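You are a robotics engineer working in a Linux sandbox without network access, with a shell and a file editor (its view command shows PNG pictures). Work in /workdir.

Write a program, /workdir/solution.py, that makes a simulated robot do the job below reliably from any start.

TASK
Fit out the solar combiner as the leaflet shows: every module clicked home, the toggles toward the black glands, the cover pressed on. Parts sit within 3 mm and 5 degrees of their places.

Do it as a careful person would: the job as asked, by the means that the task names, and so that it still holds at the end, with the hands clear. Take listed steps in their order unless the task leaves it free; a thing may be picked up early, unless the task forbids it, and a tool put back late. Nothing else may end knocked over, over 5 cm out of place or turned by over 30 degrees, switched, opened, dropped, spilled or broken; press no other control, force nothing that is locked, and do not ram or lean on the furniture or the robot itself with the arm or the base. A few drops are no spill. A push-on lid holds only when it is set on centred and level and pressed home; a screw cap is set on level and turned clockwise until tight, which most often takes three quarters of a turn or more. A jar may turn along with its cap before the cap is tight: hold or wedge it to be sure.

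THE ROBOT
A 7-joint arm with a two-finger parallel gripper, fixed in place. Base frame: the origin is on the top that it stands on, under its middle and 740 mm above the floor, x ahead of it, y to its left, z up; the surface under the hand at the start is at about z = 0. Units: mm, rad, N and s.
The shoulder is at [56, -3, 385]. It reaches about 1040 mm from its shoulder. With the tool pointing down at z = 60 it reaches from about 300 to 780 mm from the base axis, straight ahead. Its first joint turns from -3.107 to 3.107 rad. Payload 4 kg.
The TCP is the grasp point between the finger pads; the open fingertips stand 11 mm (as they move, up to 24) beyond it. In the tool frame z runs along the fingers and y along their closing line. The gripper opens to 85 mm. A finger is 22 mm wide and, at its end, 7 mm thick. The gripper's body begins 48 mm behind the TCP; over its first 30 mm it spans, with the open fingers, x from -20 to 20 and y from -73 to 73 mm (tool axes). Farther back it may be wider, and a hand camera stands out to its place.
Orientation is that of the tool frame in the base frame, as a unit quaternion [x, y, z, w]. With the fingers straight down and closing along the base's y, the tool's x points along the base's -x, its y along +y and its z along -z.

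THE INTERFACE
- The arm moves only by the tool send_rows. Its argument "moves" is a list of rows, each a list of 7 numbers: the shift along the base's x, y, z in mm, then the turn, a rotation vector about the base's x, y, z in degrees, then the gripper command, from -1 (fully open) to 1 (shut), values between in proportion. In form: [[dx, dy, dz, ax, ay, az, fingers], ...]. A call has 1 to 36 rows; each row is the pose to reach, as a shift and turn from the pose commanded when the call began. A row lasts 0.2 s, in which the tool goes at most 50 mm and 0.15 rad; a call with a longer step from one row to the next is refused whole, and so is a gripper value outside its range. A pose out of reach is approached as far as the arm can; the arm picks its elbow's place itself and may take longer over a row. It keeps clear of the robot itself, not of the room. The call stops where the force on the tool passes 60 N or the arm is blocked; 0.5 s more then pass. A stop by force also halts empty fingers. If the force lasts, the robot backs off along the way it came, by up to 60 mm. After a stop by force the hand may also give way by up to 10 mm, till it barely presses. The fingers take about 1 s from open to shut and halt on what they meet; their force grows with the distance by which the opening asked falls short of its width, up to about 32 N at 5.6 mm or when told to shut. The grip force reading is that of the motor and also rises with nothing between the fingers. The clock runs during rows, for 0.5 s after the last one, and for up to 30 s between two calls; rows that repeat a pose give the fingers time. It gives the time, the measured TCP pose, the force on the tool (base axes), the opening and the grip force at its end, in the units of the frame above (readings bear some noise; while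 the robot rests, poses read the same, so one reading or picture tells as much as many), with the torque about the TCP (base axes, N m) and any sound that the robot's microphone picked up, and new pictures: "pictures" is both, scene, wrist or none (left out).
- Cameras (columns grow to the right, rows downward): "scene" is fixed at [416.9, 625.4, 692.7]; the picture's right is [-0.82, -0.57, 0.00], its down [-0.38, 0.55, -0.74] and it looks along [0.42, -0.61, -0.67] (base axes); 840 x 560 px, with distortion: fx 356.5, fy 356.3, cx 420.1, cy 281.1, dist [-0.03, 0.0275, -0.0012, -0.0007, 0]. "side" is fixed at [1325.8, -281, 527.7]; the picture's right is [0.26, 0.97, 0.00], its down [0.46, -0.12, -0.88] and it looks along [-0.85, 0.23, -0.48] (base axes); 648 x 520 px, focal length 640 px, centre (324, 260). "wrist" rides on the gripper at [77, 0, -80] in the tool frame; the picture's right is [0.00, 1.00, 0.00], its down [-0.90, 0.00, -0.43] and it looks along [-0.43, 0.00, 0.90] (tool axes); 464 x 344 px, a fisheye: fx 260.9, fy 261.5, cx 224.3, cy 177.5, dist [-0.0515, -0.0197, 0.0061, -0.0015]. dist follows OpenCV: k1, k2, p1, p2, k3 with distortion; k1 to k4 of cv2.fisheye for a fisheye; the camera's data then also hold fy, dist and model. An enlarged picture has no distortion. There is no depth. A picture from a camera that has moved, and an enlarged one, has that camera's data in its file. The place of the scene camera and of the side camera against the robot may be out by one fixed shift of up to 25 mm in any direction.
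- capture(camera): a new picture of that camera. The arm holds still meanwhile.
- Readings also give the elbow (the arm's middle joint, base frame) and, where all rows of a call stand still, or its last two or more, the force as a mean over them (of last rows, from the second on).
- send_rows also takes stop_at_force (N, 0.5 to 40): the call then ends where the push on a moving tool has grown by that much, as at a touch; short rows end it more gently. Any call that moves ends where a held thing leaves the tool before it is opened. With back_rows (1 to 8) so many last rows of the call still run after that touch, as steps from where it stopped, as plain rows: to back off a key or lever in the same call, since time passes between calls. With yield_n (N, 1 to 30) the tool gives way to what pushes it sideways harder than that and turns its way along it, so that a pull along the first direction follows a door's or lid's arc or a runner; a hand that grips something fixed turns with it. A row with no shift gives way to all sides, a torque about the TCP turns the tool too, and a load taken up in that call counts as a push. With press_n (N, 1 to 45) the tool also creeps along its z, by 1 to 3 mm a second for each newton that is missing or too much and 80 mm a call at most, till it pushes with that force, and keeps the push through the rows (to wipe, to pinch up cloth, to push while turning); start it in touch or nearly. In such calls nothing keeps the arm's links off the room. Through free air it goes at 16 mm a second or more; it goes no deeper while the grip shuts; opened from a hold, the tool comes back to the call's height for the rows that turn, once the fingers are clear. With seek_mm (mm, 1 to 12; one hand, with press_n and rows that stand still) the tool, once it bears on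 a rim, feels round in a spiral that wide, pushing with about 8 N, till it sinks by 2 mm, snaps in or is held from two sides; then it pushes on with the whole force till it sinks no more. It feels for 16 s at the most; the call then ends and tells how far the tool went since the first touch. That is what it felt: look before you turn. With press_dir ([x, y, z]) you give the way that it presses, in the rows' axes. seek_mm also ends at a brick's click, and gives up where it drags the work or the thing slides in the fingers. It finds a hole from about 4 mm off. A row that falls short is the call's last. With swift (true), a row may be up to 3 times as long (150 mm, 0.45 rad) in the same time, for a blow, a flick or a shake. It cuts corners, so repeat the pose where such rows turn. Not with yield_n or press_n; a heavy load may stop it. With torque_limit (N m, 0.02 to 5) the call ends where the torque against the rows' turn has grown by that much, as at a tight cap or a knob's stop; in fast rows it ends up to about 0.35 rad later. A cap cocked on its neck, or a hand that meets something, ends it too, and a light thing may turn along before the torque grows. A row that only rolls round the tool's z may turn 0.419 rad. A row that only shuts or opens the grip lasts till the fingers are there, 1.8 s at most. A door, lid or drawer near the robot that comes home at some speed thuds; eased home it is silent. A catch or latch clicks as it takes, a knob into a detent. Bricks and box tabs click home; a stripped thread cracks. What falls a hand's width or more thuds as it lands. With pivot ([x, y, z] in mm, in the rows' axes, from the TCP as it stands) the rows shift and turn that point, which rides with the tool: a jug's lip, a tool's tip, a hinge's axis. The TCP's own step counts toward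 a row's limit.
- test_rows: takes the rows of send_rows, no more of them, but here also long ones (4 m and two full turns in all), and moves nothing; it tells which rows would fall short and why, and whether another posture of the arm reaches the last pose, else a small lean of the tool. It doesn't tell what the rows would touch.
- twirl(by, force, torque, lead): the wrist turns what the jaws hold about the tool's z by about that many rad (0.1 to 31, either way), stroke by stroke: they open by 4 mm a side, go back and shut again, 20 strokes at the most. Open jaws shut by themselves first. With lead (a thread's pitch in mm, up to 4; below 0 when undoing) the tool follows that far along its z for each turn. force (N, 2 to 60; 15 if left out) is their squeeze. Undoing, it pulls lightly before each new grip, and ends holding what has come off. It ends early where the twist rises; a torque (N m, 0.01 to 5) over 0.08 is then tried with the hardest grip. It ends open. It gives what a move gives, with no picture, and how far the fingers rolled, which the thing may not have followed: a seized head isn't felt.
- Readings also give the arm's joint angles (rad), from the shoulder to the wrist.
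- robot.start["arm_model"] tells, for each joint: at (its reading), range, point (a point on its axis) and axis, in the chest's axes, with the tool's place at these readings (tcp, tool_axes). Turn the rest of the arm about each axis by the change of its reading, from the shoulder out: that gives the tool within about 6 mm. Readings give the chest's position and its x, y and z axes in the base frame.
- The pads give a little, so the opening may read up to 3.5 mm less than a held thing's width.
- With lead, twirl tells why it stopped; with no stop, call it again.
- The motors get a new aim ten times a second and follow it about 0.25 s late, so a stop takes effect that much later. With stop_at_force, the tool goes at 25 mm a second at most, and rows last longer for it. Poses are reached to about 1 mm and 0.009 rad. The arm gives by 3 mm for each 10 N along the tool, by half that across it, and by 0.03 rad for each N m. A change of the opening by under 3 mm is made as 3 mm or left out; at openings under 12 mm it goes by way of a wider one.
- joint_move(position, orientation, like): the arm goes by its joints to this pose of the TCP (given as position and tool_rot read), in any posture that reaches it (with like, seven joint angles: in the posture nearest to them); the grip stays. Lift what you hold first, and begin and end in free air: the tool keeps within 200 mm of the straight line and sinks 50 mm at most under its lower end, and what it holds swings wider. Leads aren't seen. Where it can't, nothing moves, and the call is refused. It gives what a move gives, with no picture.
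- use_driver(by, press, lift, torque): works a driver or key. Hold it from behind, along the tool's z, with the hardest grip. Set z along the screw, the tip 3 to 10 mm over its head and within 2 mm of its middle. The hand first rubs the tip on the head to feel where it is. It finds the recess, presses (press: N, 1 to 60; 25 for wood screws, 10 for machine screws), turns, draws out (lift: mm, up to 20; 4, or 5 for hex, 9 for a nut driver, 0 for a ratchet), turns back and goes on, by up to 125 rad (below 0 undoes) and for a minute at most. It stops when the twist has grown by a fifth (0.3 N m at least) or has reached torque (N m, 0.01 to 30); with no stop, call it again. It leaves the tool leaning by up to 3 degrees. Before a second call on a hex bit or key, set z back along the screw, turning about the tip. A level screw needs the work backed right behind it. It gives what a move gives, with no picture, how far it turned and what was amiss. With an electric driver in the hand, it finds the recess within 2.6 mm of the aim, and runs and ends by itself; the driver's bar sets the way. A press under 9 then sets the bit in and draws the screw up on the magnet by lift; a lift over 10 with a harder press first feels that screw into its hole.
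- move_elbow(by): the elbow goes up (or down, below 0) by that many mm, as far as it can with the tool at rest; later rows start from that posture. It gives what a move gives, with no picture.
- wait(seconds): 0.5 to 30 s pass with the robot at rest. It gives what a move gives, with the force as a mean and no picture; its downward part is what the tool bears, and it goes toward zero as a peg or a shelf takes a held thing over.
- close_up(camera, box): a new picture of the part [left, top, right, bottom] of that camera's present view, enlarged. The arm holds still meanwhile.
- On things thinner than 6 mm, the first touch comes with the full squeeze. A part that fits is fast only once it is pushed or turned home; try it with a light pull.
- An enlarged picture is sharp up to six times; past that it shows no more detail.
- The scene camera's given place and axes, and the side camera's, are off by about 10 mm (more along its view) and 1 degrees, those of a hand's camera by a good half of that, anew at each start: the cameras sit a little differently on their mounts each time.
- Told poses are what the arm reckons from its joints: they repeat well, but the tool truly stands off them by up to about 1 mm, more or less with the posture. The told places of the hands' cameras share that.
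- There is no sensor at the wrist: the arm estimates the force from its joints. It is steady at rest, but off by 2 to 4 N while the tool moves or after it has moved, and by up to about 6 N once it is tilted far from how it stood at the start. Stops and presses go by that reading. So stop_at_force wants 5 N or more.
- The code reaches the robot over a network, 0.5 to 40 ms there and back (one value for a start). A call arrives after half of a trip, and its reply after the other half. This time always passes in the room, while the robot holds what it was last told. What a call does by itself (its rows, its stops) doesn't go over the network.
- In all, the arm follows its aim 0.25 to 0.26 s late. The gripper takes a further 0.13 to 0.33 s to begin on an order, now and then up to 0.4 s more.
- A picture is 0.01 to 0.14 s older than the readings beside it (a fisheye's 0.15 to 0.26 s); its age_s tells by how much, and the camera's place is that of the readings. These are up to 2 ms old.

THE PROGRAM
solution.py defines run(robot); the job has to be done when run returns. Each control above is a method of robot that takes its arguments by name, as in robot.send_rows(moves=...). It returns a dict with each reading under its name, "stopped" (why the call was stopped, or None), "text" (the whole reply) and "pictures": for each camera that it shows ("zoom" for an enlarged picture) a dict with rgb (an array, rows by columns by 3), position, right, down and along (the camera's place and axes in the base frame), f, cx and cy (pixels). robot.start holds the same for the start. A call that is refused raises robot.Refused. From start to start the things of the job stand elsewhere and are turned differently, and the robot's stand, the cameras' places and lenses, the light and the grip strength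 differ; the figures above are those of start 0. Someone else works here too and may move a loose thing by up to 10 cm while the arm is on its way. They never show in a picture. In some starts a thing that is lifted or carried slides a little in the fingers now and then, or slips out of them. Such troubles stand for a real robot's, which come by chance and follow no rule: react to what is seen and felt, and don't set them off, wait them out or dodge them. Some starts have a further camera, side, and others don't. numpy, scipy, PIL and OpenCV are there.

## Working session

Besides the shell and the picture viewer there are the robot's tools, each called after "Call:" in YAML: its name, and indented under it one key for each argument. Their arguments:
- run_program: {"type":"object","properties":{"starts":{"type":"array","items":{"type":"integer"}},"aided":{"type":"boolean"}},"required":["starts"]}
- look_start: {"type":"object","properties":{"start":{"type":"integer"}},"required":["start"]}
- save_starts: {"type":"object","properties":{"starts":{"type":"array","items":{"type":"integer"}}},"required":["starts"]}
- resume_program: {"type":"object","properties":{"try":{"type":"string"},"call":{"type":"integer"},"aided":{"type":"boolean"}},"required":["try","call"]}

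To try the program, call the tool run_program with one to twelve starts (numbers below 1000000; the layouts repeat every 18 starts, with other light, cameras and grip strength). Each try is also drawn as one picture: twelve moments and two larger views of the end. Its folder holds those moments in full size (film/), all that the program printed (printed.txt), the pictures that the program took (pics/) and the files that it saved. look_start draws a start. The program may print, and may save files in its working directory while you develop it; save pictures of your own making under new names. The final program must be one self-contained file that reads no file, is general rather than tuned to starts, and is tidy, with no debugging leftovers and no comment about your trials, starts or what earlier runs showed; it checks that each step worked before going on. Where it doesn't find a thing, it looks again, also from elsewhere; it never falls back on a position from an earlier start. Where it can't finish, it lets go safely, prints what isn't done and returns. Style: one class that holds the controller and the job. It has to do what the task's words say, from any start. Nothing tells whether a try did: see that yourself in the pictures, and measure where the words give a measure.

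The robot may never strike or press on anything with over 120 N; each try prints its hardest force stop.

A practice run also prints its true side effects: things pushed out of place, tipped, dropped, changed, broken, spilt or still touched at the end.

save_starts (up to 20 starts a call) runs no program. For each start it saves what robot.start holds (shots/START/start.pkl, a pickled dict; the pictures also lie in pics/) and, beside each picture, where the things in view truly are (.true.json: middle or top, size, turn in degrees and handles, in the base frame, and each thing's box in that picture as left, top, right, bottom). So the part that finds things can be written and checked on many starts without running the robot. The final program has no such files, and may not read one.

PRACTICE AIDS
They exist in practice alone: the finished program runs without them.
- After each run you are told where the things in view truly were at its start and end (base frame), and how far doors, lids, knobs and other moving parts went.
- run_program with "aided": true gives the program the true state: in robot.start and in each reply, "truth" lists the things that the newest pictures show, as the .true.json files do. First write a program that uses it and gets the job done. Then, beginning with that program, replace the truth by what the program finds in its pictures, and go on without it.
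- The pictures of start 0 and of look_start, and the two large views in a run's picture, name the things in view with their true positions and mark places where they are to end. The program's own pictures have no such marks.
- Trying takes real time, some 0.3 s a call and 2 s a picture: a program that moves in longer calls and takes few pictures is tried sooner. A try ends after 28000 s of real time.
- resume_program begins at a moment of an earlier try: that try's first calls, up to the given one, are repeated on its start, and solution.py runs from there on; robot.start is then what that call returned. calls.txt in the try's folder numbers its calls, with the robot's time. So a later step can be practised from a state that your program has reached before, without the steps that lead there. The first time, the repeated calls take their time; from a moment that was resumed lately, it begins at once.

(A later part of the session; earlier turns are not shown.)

```bash
cd /workdir && cat src/p3.py src/p4.py
```

```text
# ---------------------------------------------------------------- grips

CARRY_HEIGHT = 100.0
STANDOFF = 45.0
LIFT = 50.0
TURNS_LEFT = {'upright': 0, 'left': 1, 'right': 1, 'front': 1, 'back': 1, 'over': 2}

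# The grip in which a part is pushed home: where the fingertips end, and the width between them.
FITTING_GRIPS = {'breaker': ((3.5, 0, 47), 45), 'isolator': ((0, 0, 47), 45), 'surge base': ((0, 0, 24), 80),
                 'cartridge': ((3.5, 0, 24.5), 45), 'end stop': ((7.5, 0, 25.7), 45), 'cover': ((0, 0, 65), 14)}

# Other places to grip a part: the axis of closing, the middle, the width and the lowest z for the fingers.
ZONES = {
    'breaker': [(1, (0, 0, 55), 45, 44), (0, (0, 0, 42), 17.6, -99), (1, (0, 0, 26), 80, -99),
                (2, (0, 36, 22), 44, -99), (2, (0, -36, 22), 44, -99)],
    'isolator': [(1, (0, 0, 55), 45, 44), (0, (0, 0, 42), 35.6, -99), (1, (0, 0, 26), 80, -99),
                 (2, (0, 36, 22), 44, -99), (2, (0, -36, 22), 44, -99)],
    'surge base': [(1, (0, 0, 24), 80, -99), (0, (0, 0, 15), 35.6, -99), (2, (0, 31, 22), 44, -99),
                   (2, (0, -31, 22), 44, -99)],
    'cartridge': [(1, (0, 0, 23), 45, -99), (0, (0, 0, 23), 17.7, -99), (2, (0, 0, 21), 42, -99)],
    'end stop': [(1, (0, 0, 20), 45, -99), (0, (0, 0, 20), 9, -99), (2, (0, 0, 19), 28, -99)],
    'cover': [(1, (0, 0, 72), 14, 63), (0, (0, 0, 72), 50, 63)],
}


def grip_at(tips, along, closing, width):
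    """A grip as the tool's pose in the part's frame and the width between the fingers."""
    axes = np.c_[np.cross(closing, along), closing, along]
    return SimpleNamespace(pose=frame(axes, tips - along * fingertip(width)), width=width)


def fitting_grips(kind):
    tips, width = FITTING_GRIPS[kind]
    return [grip_at(np.array(tips), -UP, np.array([0, side, 0]), width) for side in (-1, 1)]


@lru_cache(maxsize=None)
def carrying_grips(kind, rest, new_rest):
    """Grips for taking a part off the table in one rest and putting it back in another, best first."""
    ups = [np.rint(RESTS[name][2, :3]) for name in (rest, new_rest)]
    body, found = placed(BLOCKS[kind], np.eye(4)), []
    for rank, (axis, centre, width, floor) in enumerate(ZONES[kind]):
        closing = np.eye(3)[axis]
        if any(up[axis] for up in ups):
            continue
        for angle in np.arange(-65, 66, 5):
            along = turn(*(closing * angle))[:3, :3] @ -ups[0]
            tilt = max(np.degrees(np.arccos(min(-along @ up, 1))) for up in ups)
            if tilt > 65.5:
                continue
            across = 11 * np.cross(closing, along)
            for depth in (9, 1, -7):
                tips = centre + depth * along
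                for up, level in [(UP, floor + 0.7)] + [(up, (corners(BLOCKS[kind]) @ up).min()) for up in ups]:
                    tips = tips + up * max(0, level + 1.5 + abs(across @ up) - tips @ up)
                grips = [grip_at(tips, along, side * closing, width) for side in (-1, 1)]
                if clearance(placed(fingers(width + 1, width + 5), grips[0].pose), body) > 0:
                    found += [(tilt + 20 * rank, grip) for grip in grips]
                    break
    return [grip for _, grip in sorted(found, key=lambda item: item[0])]


def rests_for(kind, grip, margin):
    """The rests in which a part can be set down from a grip, the handiest first."""
    rests = RESTS_TO_TRY[kind] if kind in (*ONE_WAY_ROUND, 'cover') else RESTS
    tools = {rest: resting(kind, rest, 0, (0, 0)) @ grip.pose for rest in rests}
    return [rest for rest, tool in tools.items()
            if tool[2, 2] < -0.38 and clearance(placed(fingers(grip.width, grip.width), tool), TABLE) >= margin]


def any_grips(kind, pose, obstacles, margin):
    """Grips wherever the fingers find room on a part, however it lies; steep, firm and balanced ones first."""
    down, faces, rated = -pose[2, :3], BLOCKS[kind][~np.isin(COLOURS[kind], ('glass', *MARKS))], []
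    pad = np.array(list(itertools.product(np.arange(-10, 11, 2.5), np.arange(-18.75, 0, 2.5))))
    step = np.linalg.norm(middle(kind) - faces[:, 0].min(0)) / 18
    places = step * np.array(list(itertools.product(range(-15, 16), np.arange(-12, 9, 0.6))))
    for (rank, (axis, centre, width, _)), angle in itertools.product(enumerate(ZONES[kind]), range(-60, 61, 12)):
        closing = np.eye(3)[axis]
        along = turn(*(closing * angle))[:3, :3] @ unit(down - closing * down[axis] + 1e-9)
        if along @ down < 0.45:
            continue
        plane = np.array([np.cross(closing, along), along])
        points = centre + (places[:, None] + pad) @ plane
        touch, blocked = ([inside(points + side * closing * (width / 2 + gap), faces) for side in (-1, 1)]
                          for gap in (-0.5, 1.5))
        for place, held, free in zip(places, np.all(touch, axis=0), ~np.any(blocked, axis=(0, 2))):
            if free and held.sum() >= 4:
                arm = centre + (place + pad[held].mean(0)) @ plane - middle(kind)
                cost = (np.degrees(np.arccos(min(along @ down, 1))) + 8 * rank - 12 * np.sqrt(min(held.sum(), 40))
                        + abs(np.cross(arm, down) @ closing) + 0.3 * np.linalg.norm(arm))
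                rated.append((cost, centre + place @ plane, along, closing, width))
    body = placed(BLOCKS[kind], pose)
    nearby = np.r_[TABLE, obstacles[[clearance(block[None], body, 90) < 90 for block in obstacles]]]
    for _, tips, along, closing, width in sorted(rated, key=lambda item: item[0]):
        grips = [grip_at(tips, along, side * closing, width) for side in (-1, 1)]
        hand = placed(fingers(width + 1, width + 5), pose @ grips[0].pose)
        if clearance(hand, nearby, margin + 1) >= margin and clearance(hand, body, 1) > 0:
            yield from (grip for grip in grips if clearance(placed(HAND_BODY, pose @ grip.pose), nearby, 9) > margin + 4)


def forearm(q):
    return placed(blocks((-48, 48, -55, 55, -45, FOREARM)), links(q)[1])


def raised(pose, rise):
    """Reachable poses that are higher by the rise, and if need be nearer or farther."""
    outward = unit((pose[:3, 3] - SHOULDER) * [1, 1, 0])
    poses = (shift(*(outward * reach + UP * rise)) @ pose for reach in (0, -25, 25, -50, 50, -90, 90))
    return (higher for higher in poses if posture(higher) is not None)


def access(kind, pose, grip, obstacles, margin):
    """How the hand gets at a part in a grip and away again: its opening, a first lift and a pose above; or None."""
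    tool = pose @ grip.pose
    q, standoff = posture(tool), tool @ shift(z=-STANDOFF)

    def passable(*stops):
        for stop in stops:
            there = posture(stop)
            if there is None or abs(there - q).max() > 1.0:
                return False
            body = np.r_[placed(HAND_BODY, stop), forearm(there)]
            if clearance(body, TABLE) < 5 + margin / 4 or clearance(body, obstacles) < margin + 4:
                return False
        return True

    def fits(opening, *stops):
        return all(clearance(placed(fingers(grip.width, opening), stop), obstacles) >= margin for stop in stops)

    way_in = tool, (tool + standoff) / 2, standoff
    if q is None or clearance(placed(fingers(grip.width, grip.width), tool), TABLE) < 0 or not passable(*way_in):
        return None
    openings = (min(grip.width + spare, FULLY_OPEN) for spare in (24, 14, 8, 5))
    opening = next((opening for opening in openings if fits(opening, *way_in)), None)
    if opening is None:
        return None
    touch = min(0, clearance(placed(BLOCKS[kind], pose), obstacles)) - 0.5
    for above, lifted in itertools.product(raised(tool, CARRY_HEIGHT + 10), (shift(z=LIFT) @ tool, standoff)):
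        way_out = (tool + lifted) / 2, lifted, (lifted + above) / 2, above
        if (passable((standoff + above) / 2, *way_out) and fits(opening, (standoff + above) / 2, above)
                and fits(grip.width, *way_out)
                and all(clearance(placed(BLOCKS[kind], stop @ inv(grip.pose)), obstacles) > touch for stop in way_out)):
            return SimpleNamespace(opening=opening, lifted=lifted, above=above)
    return None


def ways_to_seat(kind, pose, seat, obstacles, margin):
    """A part's poses and grips in which it can go from there straight to its seat, best first."""
    options = []
    for taken, grip in itertools.product(alike(kind, pose), fitting_grips(kind)):
        ends = [posture(place @ grip.pose) for place in (taken, seat, shift(z=CARRY_HEIGHT) @ seat)]
        if all(q is not None for q in ends) and abs(ends[1] - ends[2]).max() < 1.0:
            options.append((abs(ends[0] - ends[1]).max(), taken, grip))
    for _, taken, grip in sorted(options, key=lambda option: option[0]):
        if access(kind, taken, grip, obstacles, margin):
            yield taken, grip


def better_rests(rest):
    return [name for name in RESTS if TURNS_LEFT[name] == TURNS_LEFT[rest] - 1]


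def workable(kind, pose, seat, obstacles):
    """Whether a part at this pose could be taken a step further with room to spare."""
    rest = rest_of(pose)
    if rest == 'upright':
        return any(ways_to_seat(kind, pose, seat, obstacles, 8))
    return any(access(kind, pose, grip, obstacles, 8)
               for new_rest in better_rests(rest) for grip in carrying_grips(kind, rest, new_rest)[:4])


def stages(kind, grip, rest, spots, obstacles, q, margin):
    """Poses at free spots to put a gripped part in, those first that keep the arm's posture near q."""
    for spot in spots:
        poses = [resting(kind, rest, yaw, spot) for yaw in range(0, 360, 30)]
        poses = [(pose, posture(pose @ grip.pose)) for pose in poses]
        for pose, _ in sorted((p for p in poses if p[1] is not None), key=lambda p: abs(p[1] - q).sum()):
            if clearance(placed(BLOCKS[kind], pose), obstacles) > 15 and access(kind, pose, grip, obstacles, margin):
                yield pose


def drags(kind, pose, obstacles):
    """Where shut fingertips can start and end a short drag on top of a part; those toward more room first."""
    points = apply(pose, skin(kind)[0][~np.isin(skin(kind)[2], MARKS)])
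    spot = points[np.argmax(points[:, 2] - 0.1 * np.linalg.norm(points - points.mean(0), axis=1))]
    ways = [apply(turn(z=angle), [15, 0, -3]) for angle in range(0, 360, 30)]
    column = blocks((-1, 1, -1, 1, 0, 60))
    ways.sort(key=lambda way: 0.3 * abs(np.linalg.norm((spot + way - SHOULDER)[:2]) - 520)
              - clearance(placed(column, shift(*spot + way)), obstacles, 200))
    for way, aside, yaw in itertools.product(ways, (0, -4, 4, -8, 8), range(0, 360, 15)):
        start = shift(*spot) @ turn(z=yaw) @ DOWN @ shift(aside, 0, -fingertip(0))
        stops = shift(z=CARRY_HEIGHT + 10) @ start, shift(z=-2) @ start, shift(*way) @ start
        postures = [posture(stop) for stop in stops]
        if all(q is not None and abs(q - postures[0]).max() < 1 for q in postures) and all(
                clearance(np.r_[placed(np.r_[HAND_BODY, fingers(0, 0)], stop), forearm(q)], np.r_[TABLE, obstacles]) > 1.5
                for stop, q in zip(stops, postures)):
            yield start, stops[2]


def compliance(q):
    """How far the tool gives under a force, in mm for each N, in a posture."""
    tip = links(q)[2][:3, 3]
    levers = np.array([links(q + 1e-3 * step)[2][:3, 3] - tip for step in np.eye(7)])
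    return 0.83 * levers.T @ levers + 0.28 * np.eye(3)

# ---------------------------------------------------------------- the job

SEATS = [*[('breaker', shift(x, 0, 7.3)) for x in (-67, -49, -31, -13)], ('isolator', shift(14, 0, 7.3)),
         ('surge base', shift(50, 0, 7.3)), ('cartridge', shift(41, 0, 29.4)), ('cartridge', shift(59, 0, 29.4)),
         ('end stop', shift(72.5, 0, 7.3)), ('cover', shift(0, 0, 25.2))]
FIRST_TOUCH = {'cartridge': 6, 'cover': 6}
SQUEEZE = 9.0
WORK_AREA = (580, 380)
SEARCH_GRIDS = (((-320, -130), (-320, 120), (-100, 120), (-100, -130), (120, -130), (120, 120), (320, 120), (320, -130)),
                ((450, -150), (450, 150), (220, 200), (220, 0), (220, -220), (0, -220), (0, 200), (-220, 200),
                 (-220, 0), (-220, -220), (-470, -150), (-470, 150)))
SEARCH_SLANTS = ((0, 0), (0.35, 0.35), (-0.35, 0.35), (0, -0.45))
ROUND_VIEWS = ((0, 0), (0, 0.5), (-0.35, 0.35), (-0.5, 0), (-0.35, -0.35), (0, -0.5), (0.35, -0.35), (0.5, 0), (0.35, 0.35))
CALIBRATION_VIEWS = ((-150, 5, 270, 0), (-90, -10, 270, 100), (-70, -32, 290, 0), (-10, -5, 290, -120),
                     (0, 15, 270, 0), (10, -5, 290, 120), (70, -32, 290, 0), (90, -10, 270, -100), (150, 5, 270, 0))


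class Trouble(Exception):
    """A step went wrong; it may be tried again after a new look."""

    def __init__(self, text, tries=1):
        super().__init__(text)
        self.tries = tries


class Fitter:
    """Drives the arm and fits out the box."""

    def __init__(self, robot):
        self.robot = robot
        self.reading = robot.start
        self.aim = self.tool
        self.width = FULLY_OPEN
        self.lens = robot.start['pictures']['wrist']
        self.camera = inv(self.tool) @ make_view(self.lens).pose
        self.mount = np.eye(4)
        self.box = self.area = None
        self.leaflet, self.loose, self.seated, self.hints, self.failures, self.dragged = [], [], [], [], [], []
        self.held = self.grip = self.attempt = None
        self.clicked = False
        self.fixed = placed(STAND, np.eye(4))

    # ------------------------------------------------------------ moving

    @property
    def tool(self):
        return frame(Rotation.from_quat(self.reading['tool_rot']).as_matrix(), self.reading['position'])

    @property
    def joints(self):
        return np.array(self.reading['joint angles'])

    def move(self, goal, step=30.0, hold=1, **options):
        """Goes straight to a pose; tells whether it got there without a stop."""
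        change = np.r_[goal[:3, 3] - self.aim[:3, 3], rotvec(goal[:3, :3] @ self.aim[:3, :3].T)]
        count = int(np.ceil(max(np.linalg.norm(change[:3]) / step, np.linalg.norm(change[3:]) / 5, 1)))
        rows = [[*(change * min(k / count, 1)).tolist(), 1 - 2 * self.width / FULLY_OPEN]
                for k in range(1, min(count + hold, 36) + 1)]
        self.reading = self.robot.send_rows(moves=rows, **options)
        self.clicked |= any(sound in str(self.reading.get('heard')) for sound in ('snap', 'click'))
        arrived = count <= 36 and not self.reading['stopped'] and 'short' not in self.reading['text']
        self.aim = goal if arrived else self.tool
        return arrived

    def creep(self, goal, force=12.0):
        """Goes slowly to a pose where nothing should be in the way."""
        if not self.move(goal, stop_at_force=force):
            raise Trouble(f"the hand did not get through ({self.reading['stopped']})")

    def set_fingers(self, width):
        self.width = float(np.clip(width, 0, FULLY_OPEN))
        self.move(self.aim, hold=0)

    def travel_room(self, q, tool=None):
        """The gap round the arm and its load in a posture, when all that is on the table counts as tall."""
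        tool = links(q)[2] if tool is None else tool
        moving = np.r_[forearm(q), placed(np.r_[HAND_BODY, fingers(0, FULLY_OPEN)], tool)]
        if self.held:
            moving = np.r_[moving, placed(BLOCKS[self.held.kind], tool @ self.held.pose)]
        table = placed(blocks((-2000, 2000, -2000, 2000, -100, CARRY_HEIGHT - 20)), np.eye(4))
        return clearance(moving, np.r_[self.fixed, table])

    def route(self, goal):
        """Postures to pass by joint moves so that the arm keeps clear, ending at the goal; or None."""
        def detours(pose, q):
            yield 0, []
            for rise in (50, 130, 240):
                for higher in itertools.islice(raised(pose, rise), 1):
                    yield 60 + rise + 60 * abs(posture(higher) - q).max(), [posture(higher)]
                yield 90 + rise, [q - np.eye(7)[1] * rise / 500]

        start, end = self.joints, posture(goal)
        ways = sorted(itertools.product(detours(self.aim, start), detours(goal, end)), key=lambda w: w[0][0] + w[1][0])
        tightest = min(self.travel_room(start), self.travel_room(end)) - 4
        for margin, ((_, first), (_, second)) in itertools.product((18, 8), ways):
            legs = list(itertools.pairwise([start, *first, *second, end]))
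            if all(self.travel_room(q) >= min(margin, tightest)
                   for a, b in legs for q in np.linspace(a, b, 3 + int(abs(a - b).max() / 0.15))[1:]):
                return [q for a, b in legs for q in self.split(a, b) + [b]]
        return None

    def split(self, start, end):
        """Stops on a joint move that keep each leg close to a straight line."""
        path = np.array([links(q)[2][:3, 3] for q in np.linspace(start, end, 9)])
        bow = np.linalg.norm(path - np.linspace(path[0], path[-1], 9), axis=1).max()
        if bow < 150 and path[:, 2].min() > min(path[0, 2], path[-1, 2]) - 35:
            return []
        half = (start + end) / 2
        return self.split(start, half) + [half] + self.split(half, end)

    def leg(self, q, halvings=3):
        """One joint move; where the robot finds no way, two shorter ones, and at last a straight one."""
        pose = links(q)[2]
        try:
            self.reading = self.robot.joint_move(position=pose[:3, 3].tolist(), like=q.tolist(),
                                                 orientation=Rotation.from_matrix(pose[:3, :3]).as_quat().tolist())
            self.aim = pose
        except self.robot.Refused:
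            if halvings:
                self.leg(0.55 * self.joints + 0.45 * q, halvings - 1)
                return self.leg(q, halvings - 1)
            self.move(pose, step=15, hold=3)
        if self.reading['stopped'] or np.linalg.norm(self.tool[:3, 3] - pose[:3, 3]) > 8:
            self.aim = self.tool
            raise Trouble(f"the arm did not get there ({self.reading['stopped']})")

    def travel(self, goal):
        """Goes through free air to a pose above all that is on the table."""
        stops = None if posture(goal) is None else self.route(goal)
        if stops is None:
            raise Trouble('no free way for the arm')
        for q in stops:
            self.leg(q)

    # ------------------------------------------------------------ looking

    def picture(self, point, radius):
        """An enlarged wrist picture round a point, with the hand and the stand as its screens."""
        self.reading = self.robot.wait(seconds=0.5)
        local = apply(inv(self.tool @ self.camera @ self.mount), point)
        angle = np.arctan2(np.hypot(*local[:2]), local[2])
        centre = np.array([self.lens['cx'], self.lens['cy']]) + self.lens['f'] * angle * unit(local[:2] + 1e-9)
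        half = self.lens['f'] * np.arctan2(radius, np.linalg.norm(local))
        size = self.lens['rgb'].shape[1::-1]
        centre = np.clip(centre, 30, np.array(size) - 30)
        box = np.r_[np.maximum(centre - half, 0), np.minimum(centre + half, size)].astype(int).tolist()
        view = make_view(self.robot.close_up(camera='wrist', box=box)['pictures']['zoom'])
        view.pose = view.told @ self.mount
        opening = np.clip(self.reading['opening'], 0, FULLY_OPEN)
        view.screens = [(fingers(opening, opening + 2), self.tool), (STAND, np.eye(4))]
        return view

    def viewpoint(self, point, yaw, tilt, distance):
        """The tool pose from which the camera sees a point in the part of its picture above the fingers."""
        pose = turn(z=yaw) @ turn(y=tilt) @ DOWN
        sight = pose[:3, :3] @ unit(np.array([-0.18, 0, 1]))
        return shift(*(point - distance * sight - apply(pose, self.camera[:3, 3]))) @ pose, sight

    def look(self, point, radius, distance, sight=-UP):
        """Takes a picture of a point, as nearly along the sight as the arm can."""
        now = self.joints
        options = []
        for yaw, tilt, extra in itertools.product(range(0, 360, 20), (-55, -40, -25, -10, 5, 20, 35), (0, 90)):
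            pose, line = self.viewpoint(np.array(point, float), yaw, tilt, distance + extra)
            q = posture(pose)
            if q is not None:
                off = np.arccos(np.clip(line @ sight, -1, 1))
                options.append((6 * off + 0.25 * abs(q - now).max() + 0.01 * (extra + abs(tilt)), q, pose))
        options = (pose for _, q, pose in sorted(options, key=lambda o: o[0]) if self.travel_room(q, pose) >= 20)
        for pose in itertools.islice(options, 4):
            try:
                self.travel(pose)
                return self.picture(point, radius)
            except Trouble:
                continue
        raise Trouble('no place to look from')

    def box_guesses(self):
        """Places where the box may be: as the fixed cameras see it, then all over the table."""
        for camera in ('scene', 'side'):
            if camera in self.robot.start['pictures']:
                height, width = self.robot.start['pictures'][camera]['rgb'].shape[:2]
                view = make_view(self.robot.close_up(camera=camera, box=[0, 0, width, height])['pictures']['zoom'])
                view.screens = [(STAND, np.eye(4))]
                found = match(view, gains(view), 'box', ['upright'], np.array([450, 0, 15.0]), 550, 5,
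                              range(0, 360, 6), ring=20)
                yield found[0][1][:3, 3]
        for angle in (0, 25, -25, 50, -50, 75, -75):
            yield apply(turn(z=angle), [480, 0, 0]) + SHOULDER * [1, 1, 0]

    def find_box(self):
        """Finds the box, and from views all round it also how the wrist camera truly sits."""
        for guess in self.box_guesses():
            try:
                view = self.look(guess + 15 * UP, 200, 460)
            except Trouble:
                continue
            box, support = box_in(view, guess + 15 * UP, 120, range(0, 360, 4))
            if support > 0.45 and abs(right_way_round(view, box)) > 0.3:
                break
        else:
            raise Trouble('the box was not found')
        self.box = box @ turn(z=0 if right_way_round(view, box) > 0 else 180)
        room = self.fixed
        behind = self.look(apply(self.box, [0, 220, 0]), 330, 500, unit(0.4 * self.box[:3, 1] - UP))
        self.find_leaflet(behind, room)
        centre, views, poses = self.box[:3, 3] * [1, 1, 0] + 15 * UP, [], []
        for roll, tilt, distance, aside in CALIBRATION_VIEWS:
            pose = self.viewpoint(centre, heading(centre - SHOULDER) + roll, tilt, distance)[0] @ shift(y=aside)
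            if posture(pose) is None or self.travel_room(posture(pose), pose) < 20:
                continue
            try:
                self.travel(pose)
            except Trouble:
                continue
            view = self.picture(centre, 135)
            seen, support = box_in(view, centre, 35, heading(self.box[:3, 0]) + np.arange(-3, 3.1, 1))
            if support > 0.45:
                views.append(view)
                poses.append(seen)
        if len(views) < 3:
            raise Trouble('too few good views of the box')
        self.mount, self.box = calibrate(views, poses)
        behind.pose = behind.told @ self.mount
        self.find_leaflet(behind, room)

    def find_leaflet(self, view, room):
        """Adds the leaning leaflet and the wall behind it to the room's obstacles."""
        votes = {name: value * (outline(view, BLOCKS['box'], self.box) == 0) for name, value in gains(view).items()}
        _, foot = match(view, votes, 'leaflet foot', ['upright'], apply(self.box, [0, 260, 0]), 200, 5,
                        heading(self.box[:3, 0]) + np.arange(-40, 41, 2))[0]
        tiles = blocks(*[(x, x + 55, -6, 60, z, z + 56) for x in range(-220, 220, 55) for z in range(-6, 330, 56)])
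        self.leaflet = [(tiles, foot @ turn(x=-33))]
        wall = apply(inv(self.box) @ foot, [(-210, 195, 0), (210, 195, 0)])[:, 1].max()
        self.fixed = np.r_[room, placed(blocks((-220, 220, -8, 150, -20, 330)), foot @ turn(x=-33)),
                           placed(blocks((-2000, 2000, wall, wall + 500, 0, 2000)), self.box)]

    def in_area(self, point):
        return (abs(apply(inv(self.box), point)[:2]) < WORK_AREA).all()

    def note(self, view, suspect=None):
        """Brings the list of loose parts up to date with a view."""
        before, found = self.loose, scan(view, self.loose, self.standing(), suspect)
        self.loose = [part for part in found if self.in_area(part.centre)]
        self.hints += [part.centre for part in before if part not in self.loose]

    def missing(self):
        return Counter(kind for kind, _ in SEATS[len(self.seated):]) - Counter(part.kind for part in self.loose)

    def slant(self, x, y):
        """A line of sight that leans from straight down by so much along the box's axes."""
        return unit(self.box[:3, :3] @ [x, y, -1])

    def study(self, point):
        """Looks at a place from all round for missing parts, also for such as lean or lie on something."""
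        views = []
        for x, y in ROUND_VIEWS:
            with suppress(Trouble):
                views.append(self.look(point, 150, 330, self.slant(x, y)))
                self.note(views[-1])
            if not self.missing():
                return
        fixed = [Part('box', self.box), *self.seated]
        found = [locate(views, kind, fixed, self.loose, self.seat_of(kind)) for kind in self.missing() if len(views) > 2]
        for part in filter(None, found):
            self.loose = settle(self.loose, part)

    def search(self):
        """Looks for the parts that are not known: where they last were, all over the table, and at what is odd there."""
        studied = []

        def study_new(points):
            for point in points:
                if self.missing() and all(np.linalg.norm(point - other) > 60 for other in studied):
                    studied.append(point)
                    self.study(point)

        study_new(self.hints[::-1])
        for lean, grid in zip(SEARCH_SLANTS, itertools.cycle(SEARCH_GRIDS)):
            riddles = []
            for x, y in grid:
                if self.missing():
                    with suppress(Trouble):
                        view = self.look(apply(self.box, [x, y, 20]), 200, 400, self.slant(*lean))
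                        self.note(view)
                        riddles += [riddle for riddle in view.riddles if self.in_area(riddle[1])]
            if self.area is not None:
                riddles.sort(key=lambda riddle: -riddle[0])
                study_new([apply(self.box, [0, 0, 20]), *(point for _, point in riddles[:6])])
        self.hints = []

    def inspect(self, part):
        """Works out anew from close by how a part lies; a cartridge is looked at from all sides for its window."""
        point, sights = part.centre, [-UP]
        if part.kind == 'cartridge' and rest_of(part.pose) != 'upright':
            sights = [unit(apply(turn(z=heading(part.pose[:3, 2]) + yaw), [-1, 0, -1])) for yaw in (25, 205, 115, 295)]
        for sight in sights:
            self.note(self.look(point, 150 if part.kind == 'cover' else 95, 270, sight), suspect=part)
            part = next((other for other in self.loose if np.linalg.norm(other.centre - point) < 25), part)
            part.inspected = True
            if part in self.loose and (part.marked or part.kind != 'cartridge'):
                break
```

```bash
cd /workdir && cat src/p5.py
```

```text
    # ------------------------------------------------------------ planning

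    def standing(self):
        """What stays where it is, as screens."""
        return [(BLOCKS['box'], self.box), *self.leaflet, *map(solid, self.seated)]

    def obstacles(self, *ignored):
        parts = [part for part in self.loose + self.seated if part not in ignored]
        return np.concatenate([self.fixed, placed(BLOCKS['box'], self.box), *map(bulk, parts)])

    def modules(self):
        """The room that the modules will take in the box."""
        return placed(blocks((-76, 77, -40, 40, 7, 52), (-76, 68, -23, 23, 52, 78)), self.box)

    def seat_of(self, kind):
        return self.box @ next(seat for name, seat in SEATS[len(self.seated):] if name == kind)

    def worn_out(self, tool):
        """Whether a handling with the tool at about this pose has failed twice."""
        return sum(near(tool, failed, 10, 12) for failed in self.failures) >= 2

    def free_spots(self, kind, obstacles):
        """Roomy places in easy reach, between things that are known to stand on the table."""
        radius = np.linalg.norm(corners(BLOCKS[kind])[..., :2], axis=2).max()
        low, high = self.area + [[radius / 2], [-radius / 2]]
        rated = []
        for place in itertools.product(np.arange(low[0], high[0], 30), np.arange(low[1], high[1], 30), [0]):
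            x, y, _ = apply(self.box, place)
            reach = np.hypot(x - SHOULDER[0], y)
            if 330 < reach < 690:
                room = clearance(placed(blocks((-1, 1, -1, 1, 0, 80)), shift(x, y)), obstacles, radius + 90)
                failed = sum(np.hypot(*(tool[:2, 3] - (x, y))) < 50 for tool in self.failures)
                rated.append((room - 0.15 * abs(reach - 520) - 40 * failed, (x, y)))
        spots = []
        for _, spot in sorted(rated, reverse=True):
            if len(spots) < 10 and all(np.hypot(*np.subtract(spot, other)) > 55 for other in spots):
                spots.append(spot)
        return spots

    def good_stage(self, kind, grip, rest, spots, obstacles, q, margin):
        """A pose to put a gripped part in from which it can be taken further; or None."""
        later = np.r_[obstacles, self.modules()]
        return next((pose for pose in stages(kind, grip, rest, spots, obstacles, q, margin)
                     if workable(kind, pose, self.seat_of(kind), later)), None)

    def plan_fitting(self, part, margin, ignored=()):
        """A grip in which a part can go straight to its seat; or None."""
        if rest_of(part.pose) == 'upright':
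            for pose, grip in ways_to_seat(part.kind, part.pose, self.seat_of(part.kind),
                                           self.obstacles(part, *ignored), margin):
                if not self.worn_out(pose @ grip.pose):
                    part.pose = pose
                    return SimpleNamespace(part=part, grip=grip, rest=None)
        return None

    def plan_staging(self, part, margin, ignored=()):
        """A grip in which a part can be turned toward upright, or else just moved to a better place; or None."""
        obstacles, rest = self.obstacles(part, *ignored), rest_of(part.pose)
        spots = self.free_spots(part.kind, obstacles)
        for new_rest in better_rests(rest) + [rest]:
            for grip in carrying_grips(part.kind, rest, new_rest):
                tool = part.pose @ grip.pose
                if access(part.kind, part.pose, grip, obstacles, margin) and not self.worn_out(tool) and self.good_stage(
                        part.kind, grip, new_rest, spots, obstacles, posture(tool), 8) is not None:
                    return SimpleNamespace(part=part, grip=grip, rest=new_rest)
        return None

    def plan_salvage(self, part, margin):
        """Any grip in which a part can be taken, however it lies, and set down in a handier way; or None."""
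        obstacles = self.obstacles(part)
        spots = self.free_spots(part.kind, obstacles)
        grips = (grip for grip in any_grips(part.kind, part.pose, obstacles, margin) if not self.worn_out(part.pose @ grip.pose))
        for grip in itertools.islice(grips, 600):
            rests = rests_for(part.kind, grip, 1.5)
            if rests and access(part.kind, part.pose, grip, obstacles, margin):
                for rest in rests:
                    if self.good_stage(part.kind, grip, rest, spots, obstacles, posture(part.pose @ grip.pose), 8) is not None:
                        return SimpleNamespace(part=part, grip=grip, rest=rest)
        return None

    def plan_clearing(self, part, margin):
        """A way to move a neighbour that keeps the hand from a part; or None."""
        close = sorted((other for other in self.loose if other is not part),
                       key=lambda other: clearance(bulk(other), bulk(part), 200))[:3]
        for count in (1, 2, 3):
            for group in itertools.combinations(close, count):
                if self.plan_fitting(part, margin, group) or self.plan_staging(part, margin, group):
                    plan = next(filter(None, (self.plan_staging(other, margin) for other in group)), None)
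                    if plan:
                        return plan
        return None

    def plan_ahead(self, kind):
        """A way to move a later part that the modules would hem in; or None."""
        for part in self.loose:
            if part.kind != kind and clearance(bulk(part), self.modules(), 120) < 120:
                later = np.r_[self.obstacles(*self.loose), self.modules()]
                rest = rest_of(part.pose)
                if not any(access(part.kind, part.pose, grip, later, 4) for grip in carrying_grips(part.kind, rest, rest)):
                    plan = self.plan_staging(part, 3.0)
                    if plan:
                        return plan
        return None

    def plan(self, parts, planners):
        """The first handling of one of the parts that a planner finds, if it can with room to spare."""
        for margin, planner, part in itertools.product((3.0, 1.0), planners, parts):
            plan = planner(part, margin)
            if plan:
                return plan
        if parts[0].inspected:
            self.nudge(parts[0])
        else:
            self.inspect(parts[0])
        raise Trouble(f'no way to take the {parts[0].kind} as it lay', tries=2)

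    # ------------------------------------------------------------ handling

    def confirm(self, part, planned, grip, radius):
        """Looks that the part is still where it was and that the way to it is still free."""
        self.note(self.picture(part.centre, radius))
        if part not in self.loose or np.linalg.norm(part.centre - apply(planned, middle(part.kind))) > 6:
            raise Trouble(f'the {part.kind} is not where it was')
        obstacles = self.obstacles(part)
        if clearance(placed(np.r_[HAND_BODY, fingers(grip.width, self.width)], part.pose @ grip.pose), obstacles) < 0:
            raise Trouble(f'something is in the way to the {part.kind}')

    def pick(self, part, grip):
        """Takes a part and lifts it above everything else, unless it has fallen into its seat and is fast there."""
        planned, self.attempt = part.pose, part.pose @ grip.pose
        way = next(filter(None, (access(part.kind, planned, grip, self.obstacles(part), gap) for gap in (3.0, 1.0))))
        self.travel(way.above)
        self.set_fingers(way.opening)
        self.confirm(part, planned, grip, 160)
        self.creep(part.pose @ grip.pose @ shift(z=-STANDOFF))
        self.confirm(part, planned, grip, 100)
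        tool = part.pose @ grip.pose
        self.loose.remove(part)
        self.hints.append(part.centre)
        self.creep(tool @ shift(z=5 - STANDOFF))
        self.creep(tool)
        self.set_fingers(grip.width - SQUEEZE)
        if not -4.5 < self.reading['opening'] - grip.width < 3.5:
            raise Trouble(f'the fingers did not close on the {part.kind} as they should')
        self.hints.pop()
        self.held, self.grip = Part(part.kind, inv(self.tool) @ part.pose, marked=part.marked), grip
        if any(near(pose, self.seat_of(part.kind), 6, 6) for pose in alike(part.kind, part.pose)) and self.is_fast():
            return self.leave_seated()
        self.creep(shift(*(way.lifted - planned @ grip.pose)[:3, 3]) @ tool, 20)
        self.creep(way.above, 20)
        self.check_hold(first=True)

    def nudge(self, part):
        """Drags a part that the fingers cannot get round a little, so that it may come to lie better."""
        self.loose.remove(part)
        self.hints.append(part.centre)
        self.failures = []
        ways = (way for way in drags(part.kind, part.pose, self.obstacles())
                if not any(np.linalg.norm((way[1] - end)[:3, 3]) < 12 for end in self.dragged))
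        start, end = next(ways, (None, None))
        if start is not None:
            self.dragged.append(end)
            self.travel(shift(z=CARRY_HEIGHT + 10) @ start)
            self.set_fingers(0)
            self.creep(shift(z=8) @ start)
            self.move(shift(z=-2) @ start, step=2, stop_at_force=5)
            self.move(end, step=3, stop_at_force=14)
            self.rise()
            self.set_fingers(FULLY_OPEN)

    def holding(self):
        return self.reading['opening'] > self.width + 3.5

    def check_hold(self, first=False):
        """Looks how the part sits in the fingers: as it was taken, slid down, or knocked askew."""
        kind, expected, axes = self.held.kind, self.tool @ self.held.pose, self.tool[:3, :3]
        view = self.picture(apply(expected, middle(kind)), 150 if kind == 'cover' else 75)
        if not self.holding():
            raise Trouble(f'the {kind} slipped out')
        lower = [shift(z=-slide) @ expected for slide in (0, 6, 12, 18)]
        guesses = [(0.0, fit(view, kind, expected, (0.5, 0.4, 0.3, 0.15, 0.3, 0.15), axes=axes)),
                   *[(0.08, fit(view, kind, pose, (0.5, 0.5, 2.5, 0.3, 0.3, 0.3))) for pose in lower[1:]],
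                   *[(0.2, fit(view, kind, pose, (3, 0.4, 3, 0.3, 4, 0.3), axes=axes)) for pose in lower]]
        doubt, (pose, self.held.merit) = max(guesses, key=lambda guess: guess[1][1] - guess[0])
        if first or doubt:
            self.held.pose = inv(self.tool) @ pose
        return view

    def put_down(self, rest):
        """Sets the held part on a free spot: in that rest and handy for the next step, or else as it can."""
        kind, obstacles = self.held.kind, self.obstacles()
        grip = SimpleNamespace(pose=inv(self.held.pose), width=self.grip.width)
        spots = self.free_spots(kind, obstacles)
        rests = sorted(rests_for(kind, grip, 0), key=lambda name: name != rest)
        options = itertools.chain(
            (self.good_stage(kind, grip, name, spots, obstacles, self.joints, 4) for name in rests),
            (pose for name in rests for pose in stages(kind, grip, name, spots, obstacles, self.joints, 1)))
        stage = next((pose for pose in options if pose is not None), None)
        if stage is None:
            raise Trouble(f'no place for the {kind}')
        way, self.attempt = access(kind, stage, grip, obstacles, 1), stage @ grip.pose
        self.travel(way.above)
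        self.check_hold()
        self.creep(shift(z=LIFT) @ stage @ inv(self.held.pose))
        self.creep(shift(z=20) @ stage @ inv(self.held.pose))
        self.check_hold()
        self.move(shift(z=-4.5) @ stage @ inv(self.held.pose), step=3, stop_at_force=6)
        if not self.holding() or apply(self.tool, self.held.centre)[2] > apply(stage, middle(kind))[2] + 4:
            raise Trouble(f'the {kind} did not get down to the table')
        self.set_fingers(way.opening)
        known = self.held.marked or kind not in LOOKALIKES
        part, self.held = Part(kind, stage, GOOD_MATCH, marked=self.held.marked, inspected=known), None
        self.loose.append(part)
        self.creep(self.aim @ shift(z=-STANDOFF))
        self.note(self.picture(part.centre, 100))
        self.creep(way.above)

    def press(self, lean):
        """Pushes down, harder and harder and with a lean to one side, till there is a click, and eases off."""
        give, start = compliance(self.joints), self.tool
        for load in (6, 12, 17, 22, 27, 32, 38):
            if self.clicked:
                break
            self.move(shift(*give @ (lean - load * UP)) @ start, hold=2)
        self.move(shift(*give @ (-14 * UP)) @ self.tool, hold=2)
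        self.move(self.tool)

    def is_fast(self):
        """Whether the held part stays down under a light pull."""
        start, pull = self.tool, compliance(self.joints) @ (6 * UP)
        self.move(shift(*pull) @ start, hold=2)
        rise = self.tool[2, 3] - start[2, 3]
        self.move(shift(*-2 * pull) @ start, hold=2)
        self.move(start)
        return rise < 0.25 * pull[2] and self.holding()

    def push_home(self):
        """Lowers the held part into its seat, from a little beside its neighbour, and presses it in."""
        kind = self.held.kind
        seat = self.seat_of(kind)
        aside, level = (0, 20) if kind == 'cover' else (4, 34 if kind == 'cartridge' else 18)
        self.attempt = None

        def at(x, y, z):
            return seat @ shift(x, y, z) @ inv(self.held.pose)

        def check_grip():
            self.check_hold()
            if not near(inv(self.held.pose), self.grip.pose, 4, 4):
                raise Trouble(f'the {kind} has moved in the fingers')

        self.travel(at(aside, 0, CARRY_HEIGHT))
        check_grip()
        self.creep(at(aside, 0, level))
        for x, y in ((0, 0), (-1, 0), (-0.5, 0.8), (-0.5, -0.8), (1.2, 0)):
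            check_grip()
            self.clicked = False
            for place, step in ((at(aside, y, 11), 30), (at(x, y, 9), 30), (at(x, y, -4), 1.5)):
                if not self.move(place, step, stop_at_force=7):
                    break
            if not self.holding():
                raise Trouble(f'the {kind} slipped out')
            if self.tool[2, 3] - at(0, 0, 0)[2, 3] < FIRST_TOUCH.get(kind, 1) + 2.5:
                self.press(lean=-0.6 * aside * seat[:3, 0])
                if self.tool[2, 3] - at(0, 0, 0)[2, 3] < 3 and (self.clicked or self.is_fast()):
                    break
            self.creep(shift(z=at(0, 0, level)[2, 3] - self.tool[2, 3]) @ self.tool, 20)
            self.creep(at(aside, 0, level), 20)
        else:
            raise Trouble(f'the {kind} did not click home')
        self.leave_seated()

    def leave_seated(self):
        self.set_fingers(self.grip.width + 12)
        self.seated.append(Part(self.held.kind, self.seat_of(self.held.kind), marked=True))
        self.held = None
        self.move(self.aim @ shift(z=-STANDOFF), stop_at_force=15)
        self.check_seat()

    def check_seat(self):
        """Looks, if need be from several sides, that the part fitted last is in its place and the right way round."""
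        part, others = self.seated[-1], self.standing()[:-1]
        radius = 130 if part.kind == 'cover' else 80
        view = self.picture(part.centre, radius)
        self.move(shift(z=CARRY_HEIGHT - STANDOFF) @ self.aim, stop_at_force=15)
        slants = (self.slant(x, y) for x, y in ((-0.4, 0.3), (-0.2, -0.4), (0, 0)))
        for view in itertools.chain([view], (self.look(part.centre, radius, 280, sight) for sight in slants)):
            seen = recheck(view, part, others)
            if seen.merit > 0.48 and near(seen.pose, part.pose, 2.8, 4.5):
                return seen
        self.hints.append(self.seated.pop().centre)
        raise Trouble(f'the {part.kind} is not in its place')

    def rise(self):
        """Lifts the hand and its load above all that is on the table; tells whether nothing held it back."""
        bottom = lowest(self.held.kind, self.tool @ self.held.pose) if self.held else apply(self.tool, [0, 0, 24])[2]
        higher = next(raised(self.aim, max(CARRY_HEIGHT + 10 - bottom, 0)), self.aim)
        return (self.move(shift(z=min(higher[2, 3] - self.aim[2, 3], LIFT)) @ self.aim, stop_at_force=20)
                and self.move(higher, stop_at_force=20))

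    def recover(self):
        """Gets the hand clear and empty after a step went wrong; a part that is caught is left where it is."""
        self.aim = self.tool
        self.move(self.aim, hold=3)
        if self.held and self.holding() and self.rise():
            self.check_hold()
            return self.put_down(rest_of(self.tool @ self.held.pose))
        if self.held:
            self.hints.append(apply(self.tool, self.held.centre) * [1, 1, 0] + 20 * UP)
            self.held = None
        if self.reading['grasp_force'] > 5:
            self.set_fingers(self.reading['opening'] + 12)
        if not self.rise():
            self.move(self.aim @ shift(z=-STANDOFF), stop_at_force=20)
            self.rise()

    # ------------------------------------------------------------ the steps

    def step(self):
        """One look or one handling toward fitting the next part; what has gone astray is put right first."""
        kind = SEATS[len(self.seated)][0]
        if self.hints or all(part.kind != kind for part in self.loose):
            self.search()
        strays = sorted((part for part in self.loose if part.astray), key=lambda part: -part.centre[2])
        parts = sorted((part for part in self.loose if part.kind == kind),
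                       key=lambda part: (TURNS_LEFT[rest_of(part.pose)], -part.merit))
        if strays:
            plan = self.plan(strays, [self.plan_salvage])
        elif parts:
            planners = self.plan_fitting, self.plan_staging, self.plan_clearing, self.plan_salvage
            plan = self.plan_ahead(kind) or self.plan(parts, planners)
        else:
            raise Trouble(f'the {kind} was not found', tries=12)
        if not plan.part.inspected and (plan.part.merit < 0.8 or not plan.part.marked):
            return self.inspect(plan.part)
        self.pick(plan.part, plan.grip)
        if self.held and plan.rest:
            self.put_down(plan.rest)
        elif self.held:
            self.push_home()

    def survey(self):
        self.move(shift(z=max(0, 390 - self.aim[2, 3])) @ self.aim)
        self.find_box()
        self.search()
        footprints = [apply(part.pose, corners(BLOCKS[part.kind])) for part in self.loose + [Part('box', self.box)]]
        points = apply(inv(self.box), np.concatenate(footprints).reshape(-1, 3))[:, :2]
        self.area = np.array([points.min(0), points.max(0)])

    def persist(self, action, is_done, tries):
        """Repeats an action till its work is done, getting the hand clear and empty after each trouble."""
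        troubled = False
        while tries > 0:
            try:
                self.attempt = None
                if troubled:
                    self.recover()
                troubled = False
                action()
                tries -= 1
            except (Trouble, self.robot.Refused) as trouble:
                print(f'Trouble: {trouble}.')
                self.failures += [] if self.attempt is None else [self.attempt]
                troubled, tries = True, tries - getattr(trouble, 'tries', 1)
            if is_done() and not troubled:
                self.failures = []
                return True
        return False

    def let_go(self):
        """Lowers a part that found no place till it rests on something, opens the fingers and raises the hand."""
        if self.held:
            self.move(shift(z=-lowest(self.held.kind, self.tool @ self.held.pose)) @ self.aim, stop_at_force=6)
            self.set_fingers(self.grip.width + 12)
            self.held = None
        for higher in itertools.islice(raised(self.aim, max(250 - self.aim[2, 3], 0)), 1):
            self.move(higher, stop_at_force=20)

    def fit_out(self):
        """Does the whole job, as far as it can, and tells what is left."""
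        if self.area is not None or self.persist(self.survey, lambda: self.area is not None, 3):
            for count in range(len(self.seated), len(SEATS)):
                if not self.persist(self.step, lambda: len(self.seated) > count, 30):
                    self.persist(self.recover, lambda: self.held is None, 3)
                    break
        self.let_go()
        left = [kind for kind, _ in SEATS[len(self.seated):]]
        print(f"Not fitted: {', '.join(left)}." if left else 'All parts have clicked home and the cover is on.')


def run(robot):
    Fitter(robot).fit_out()
```

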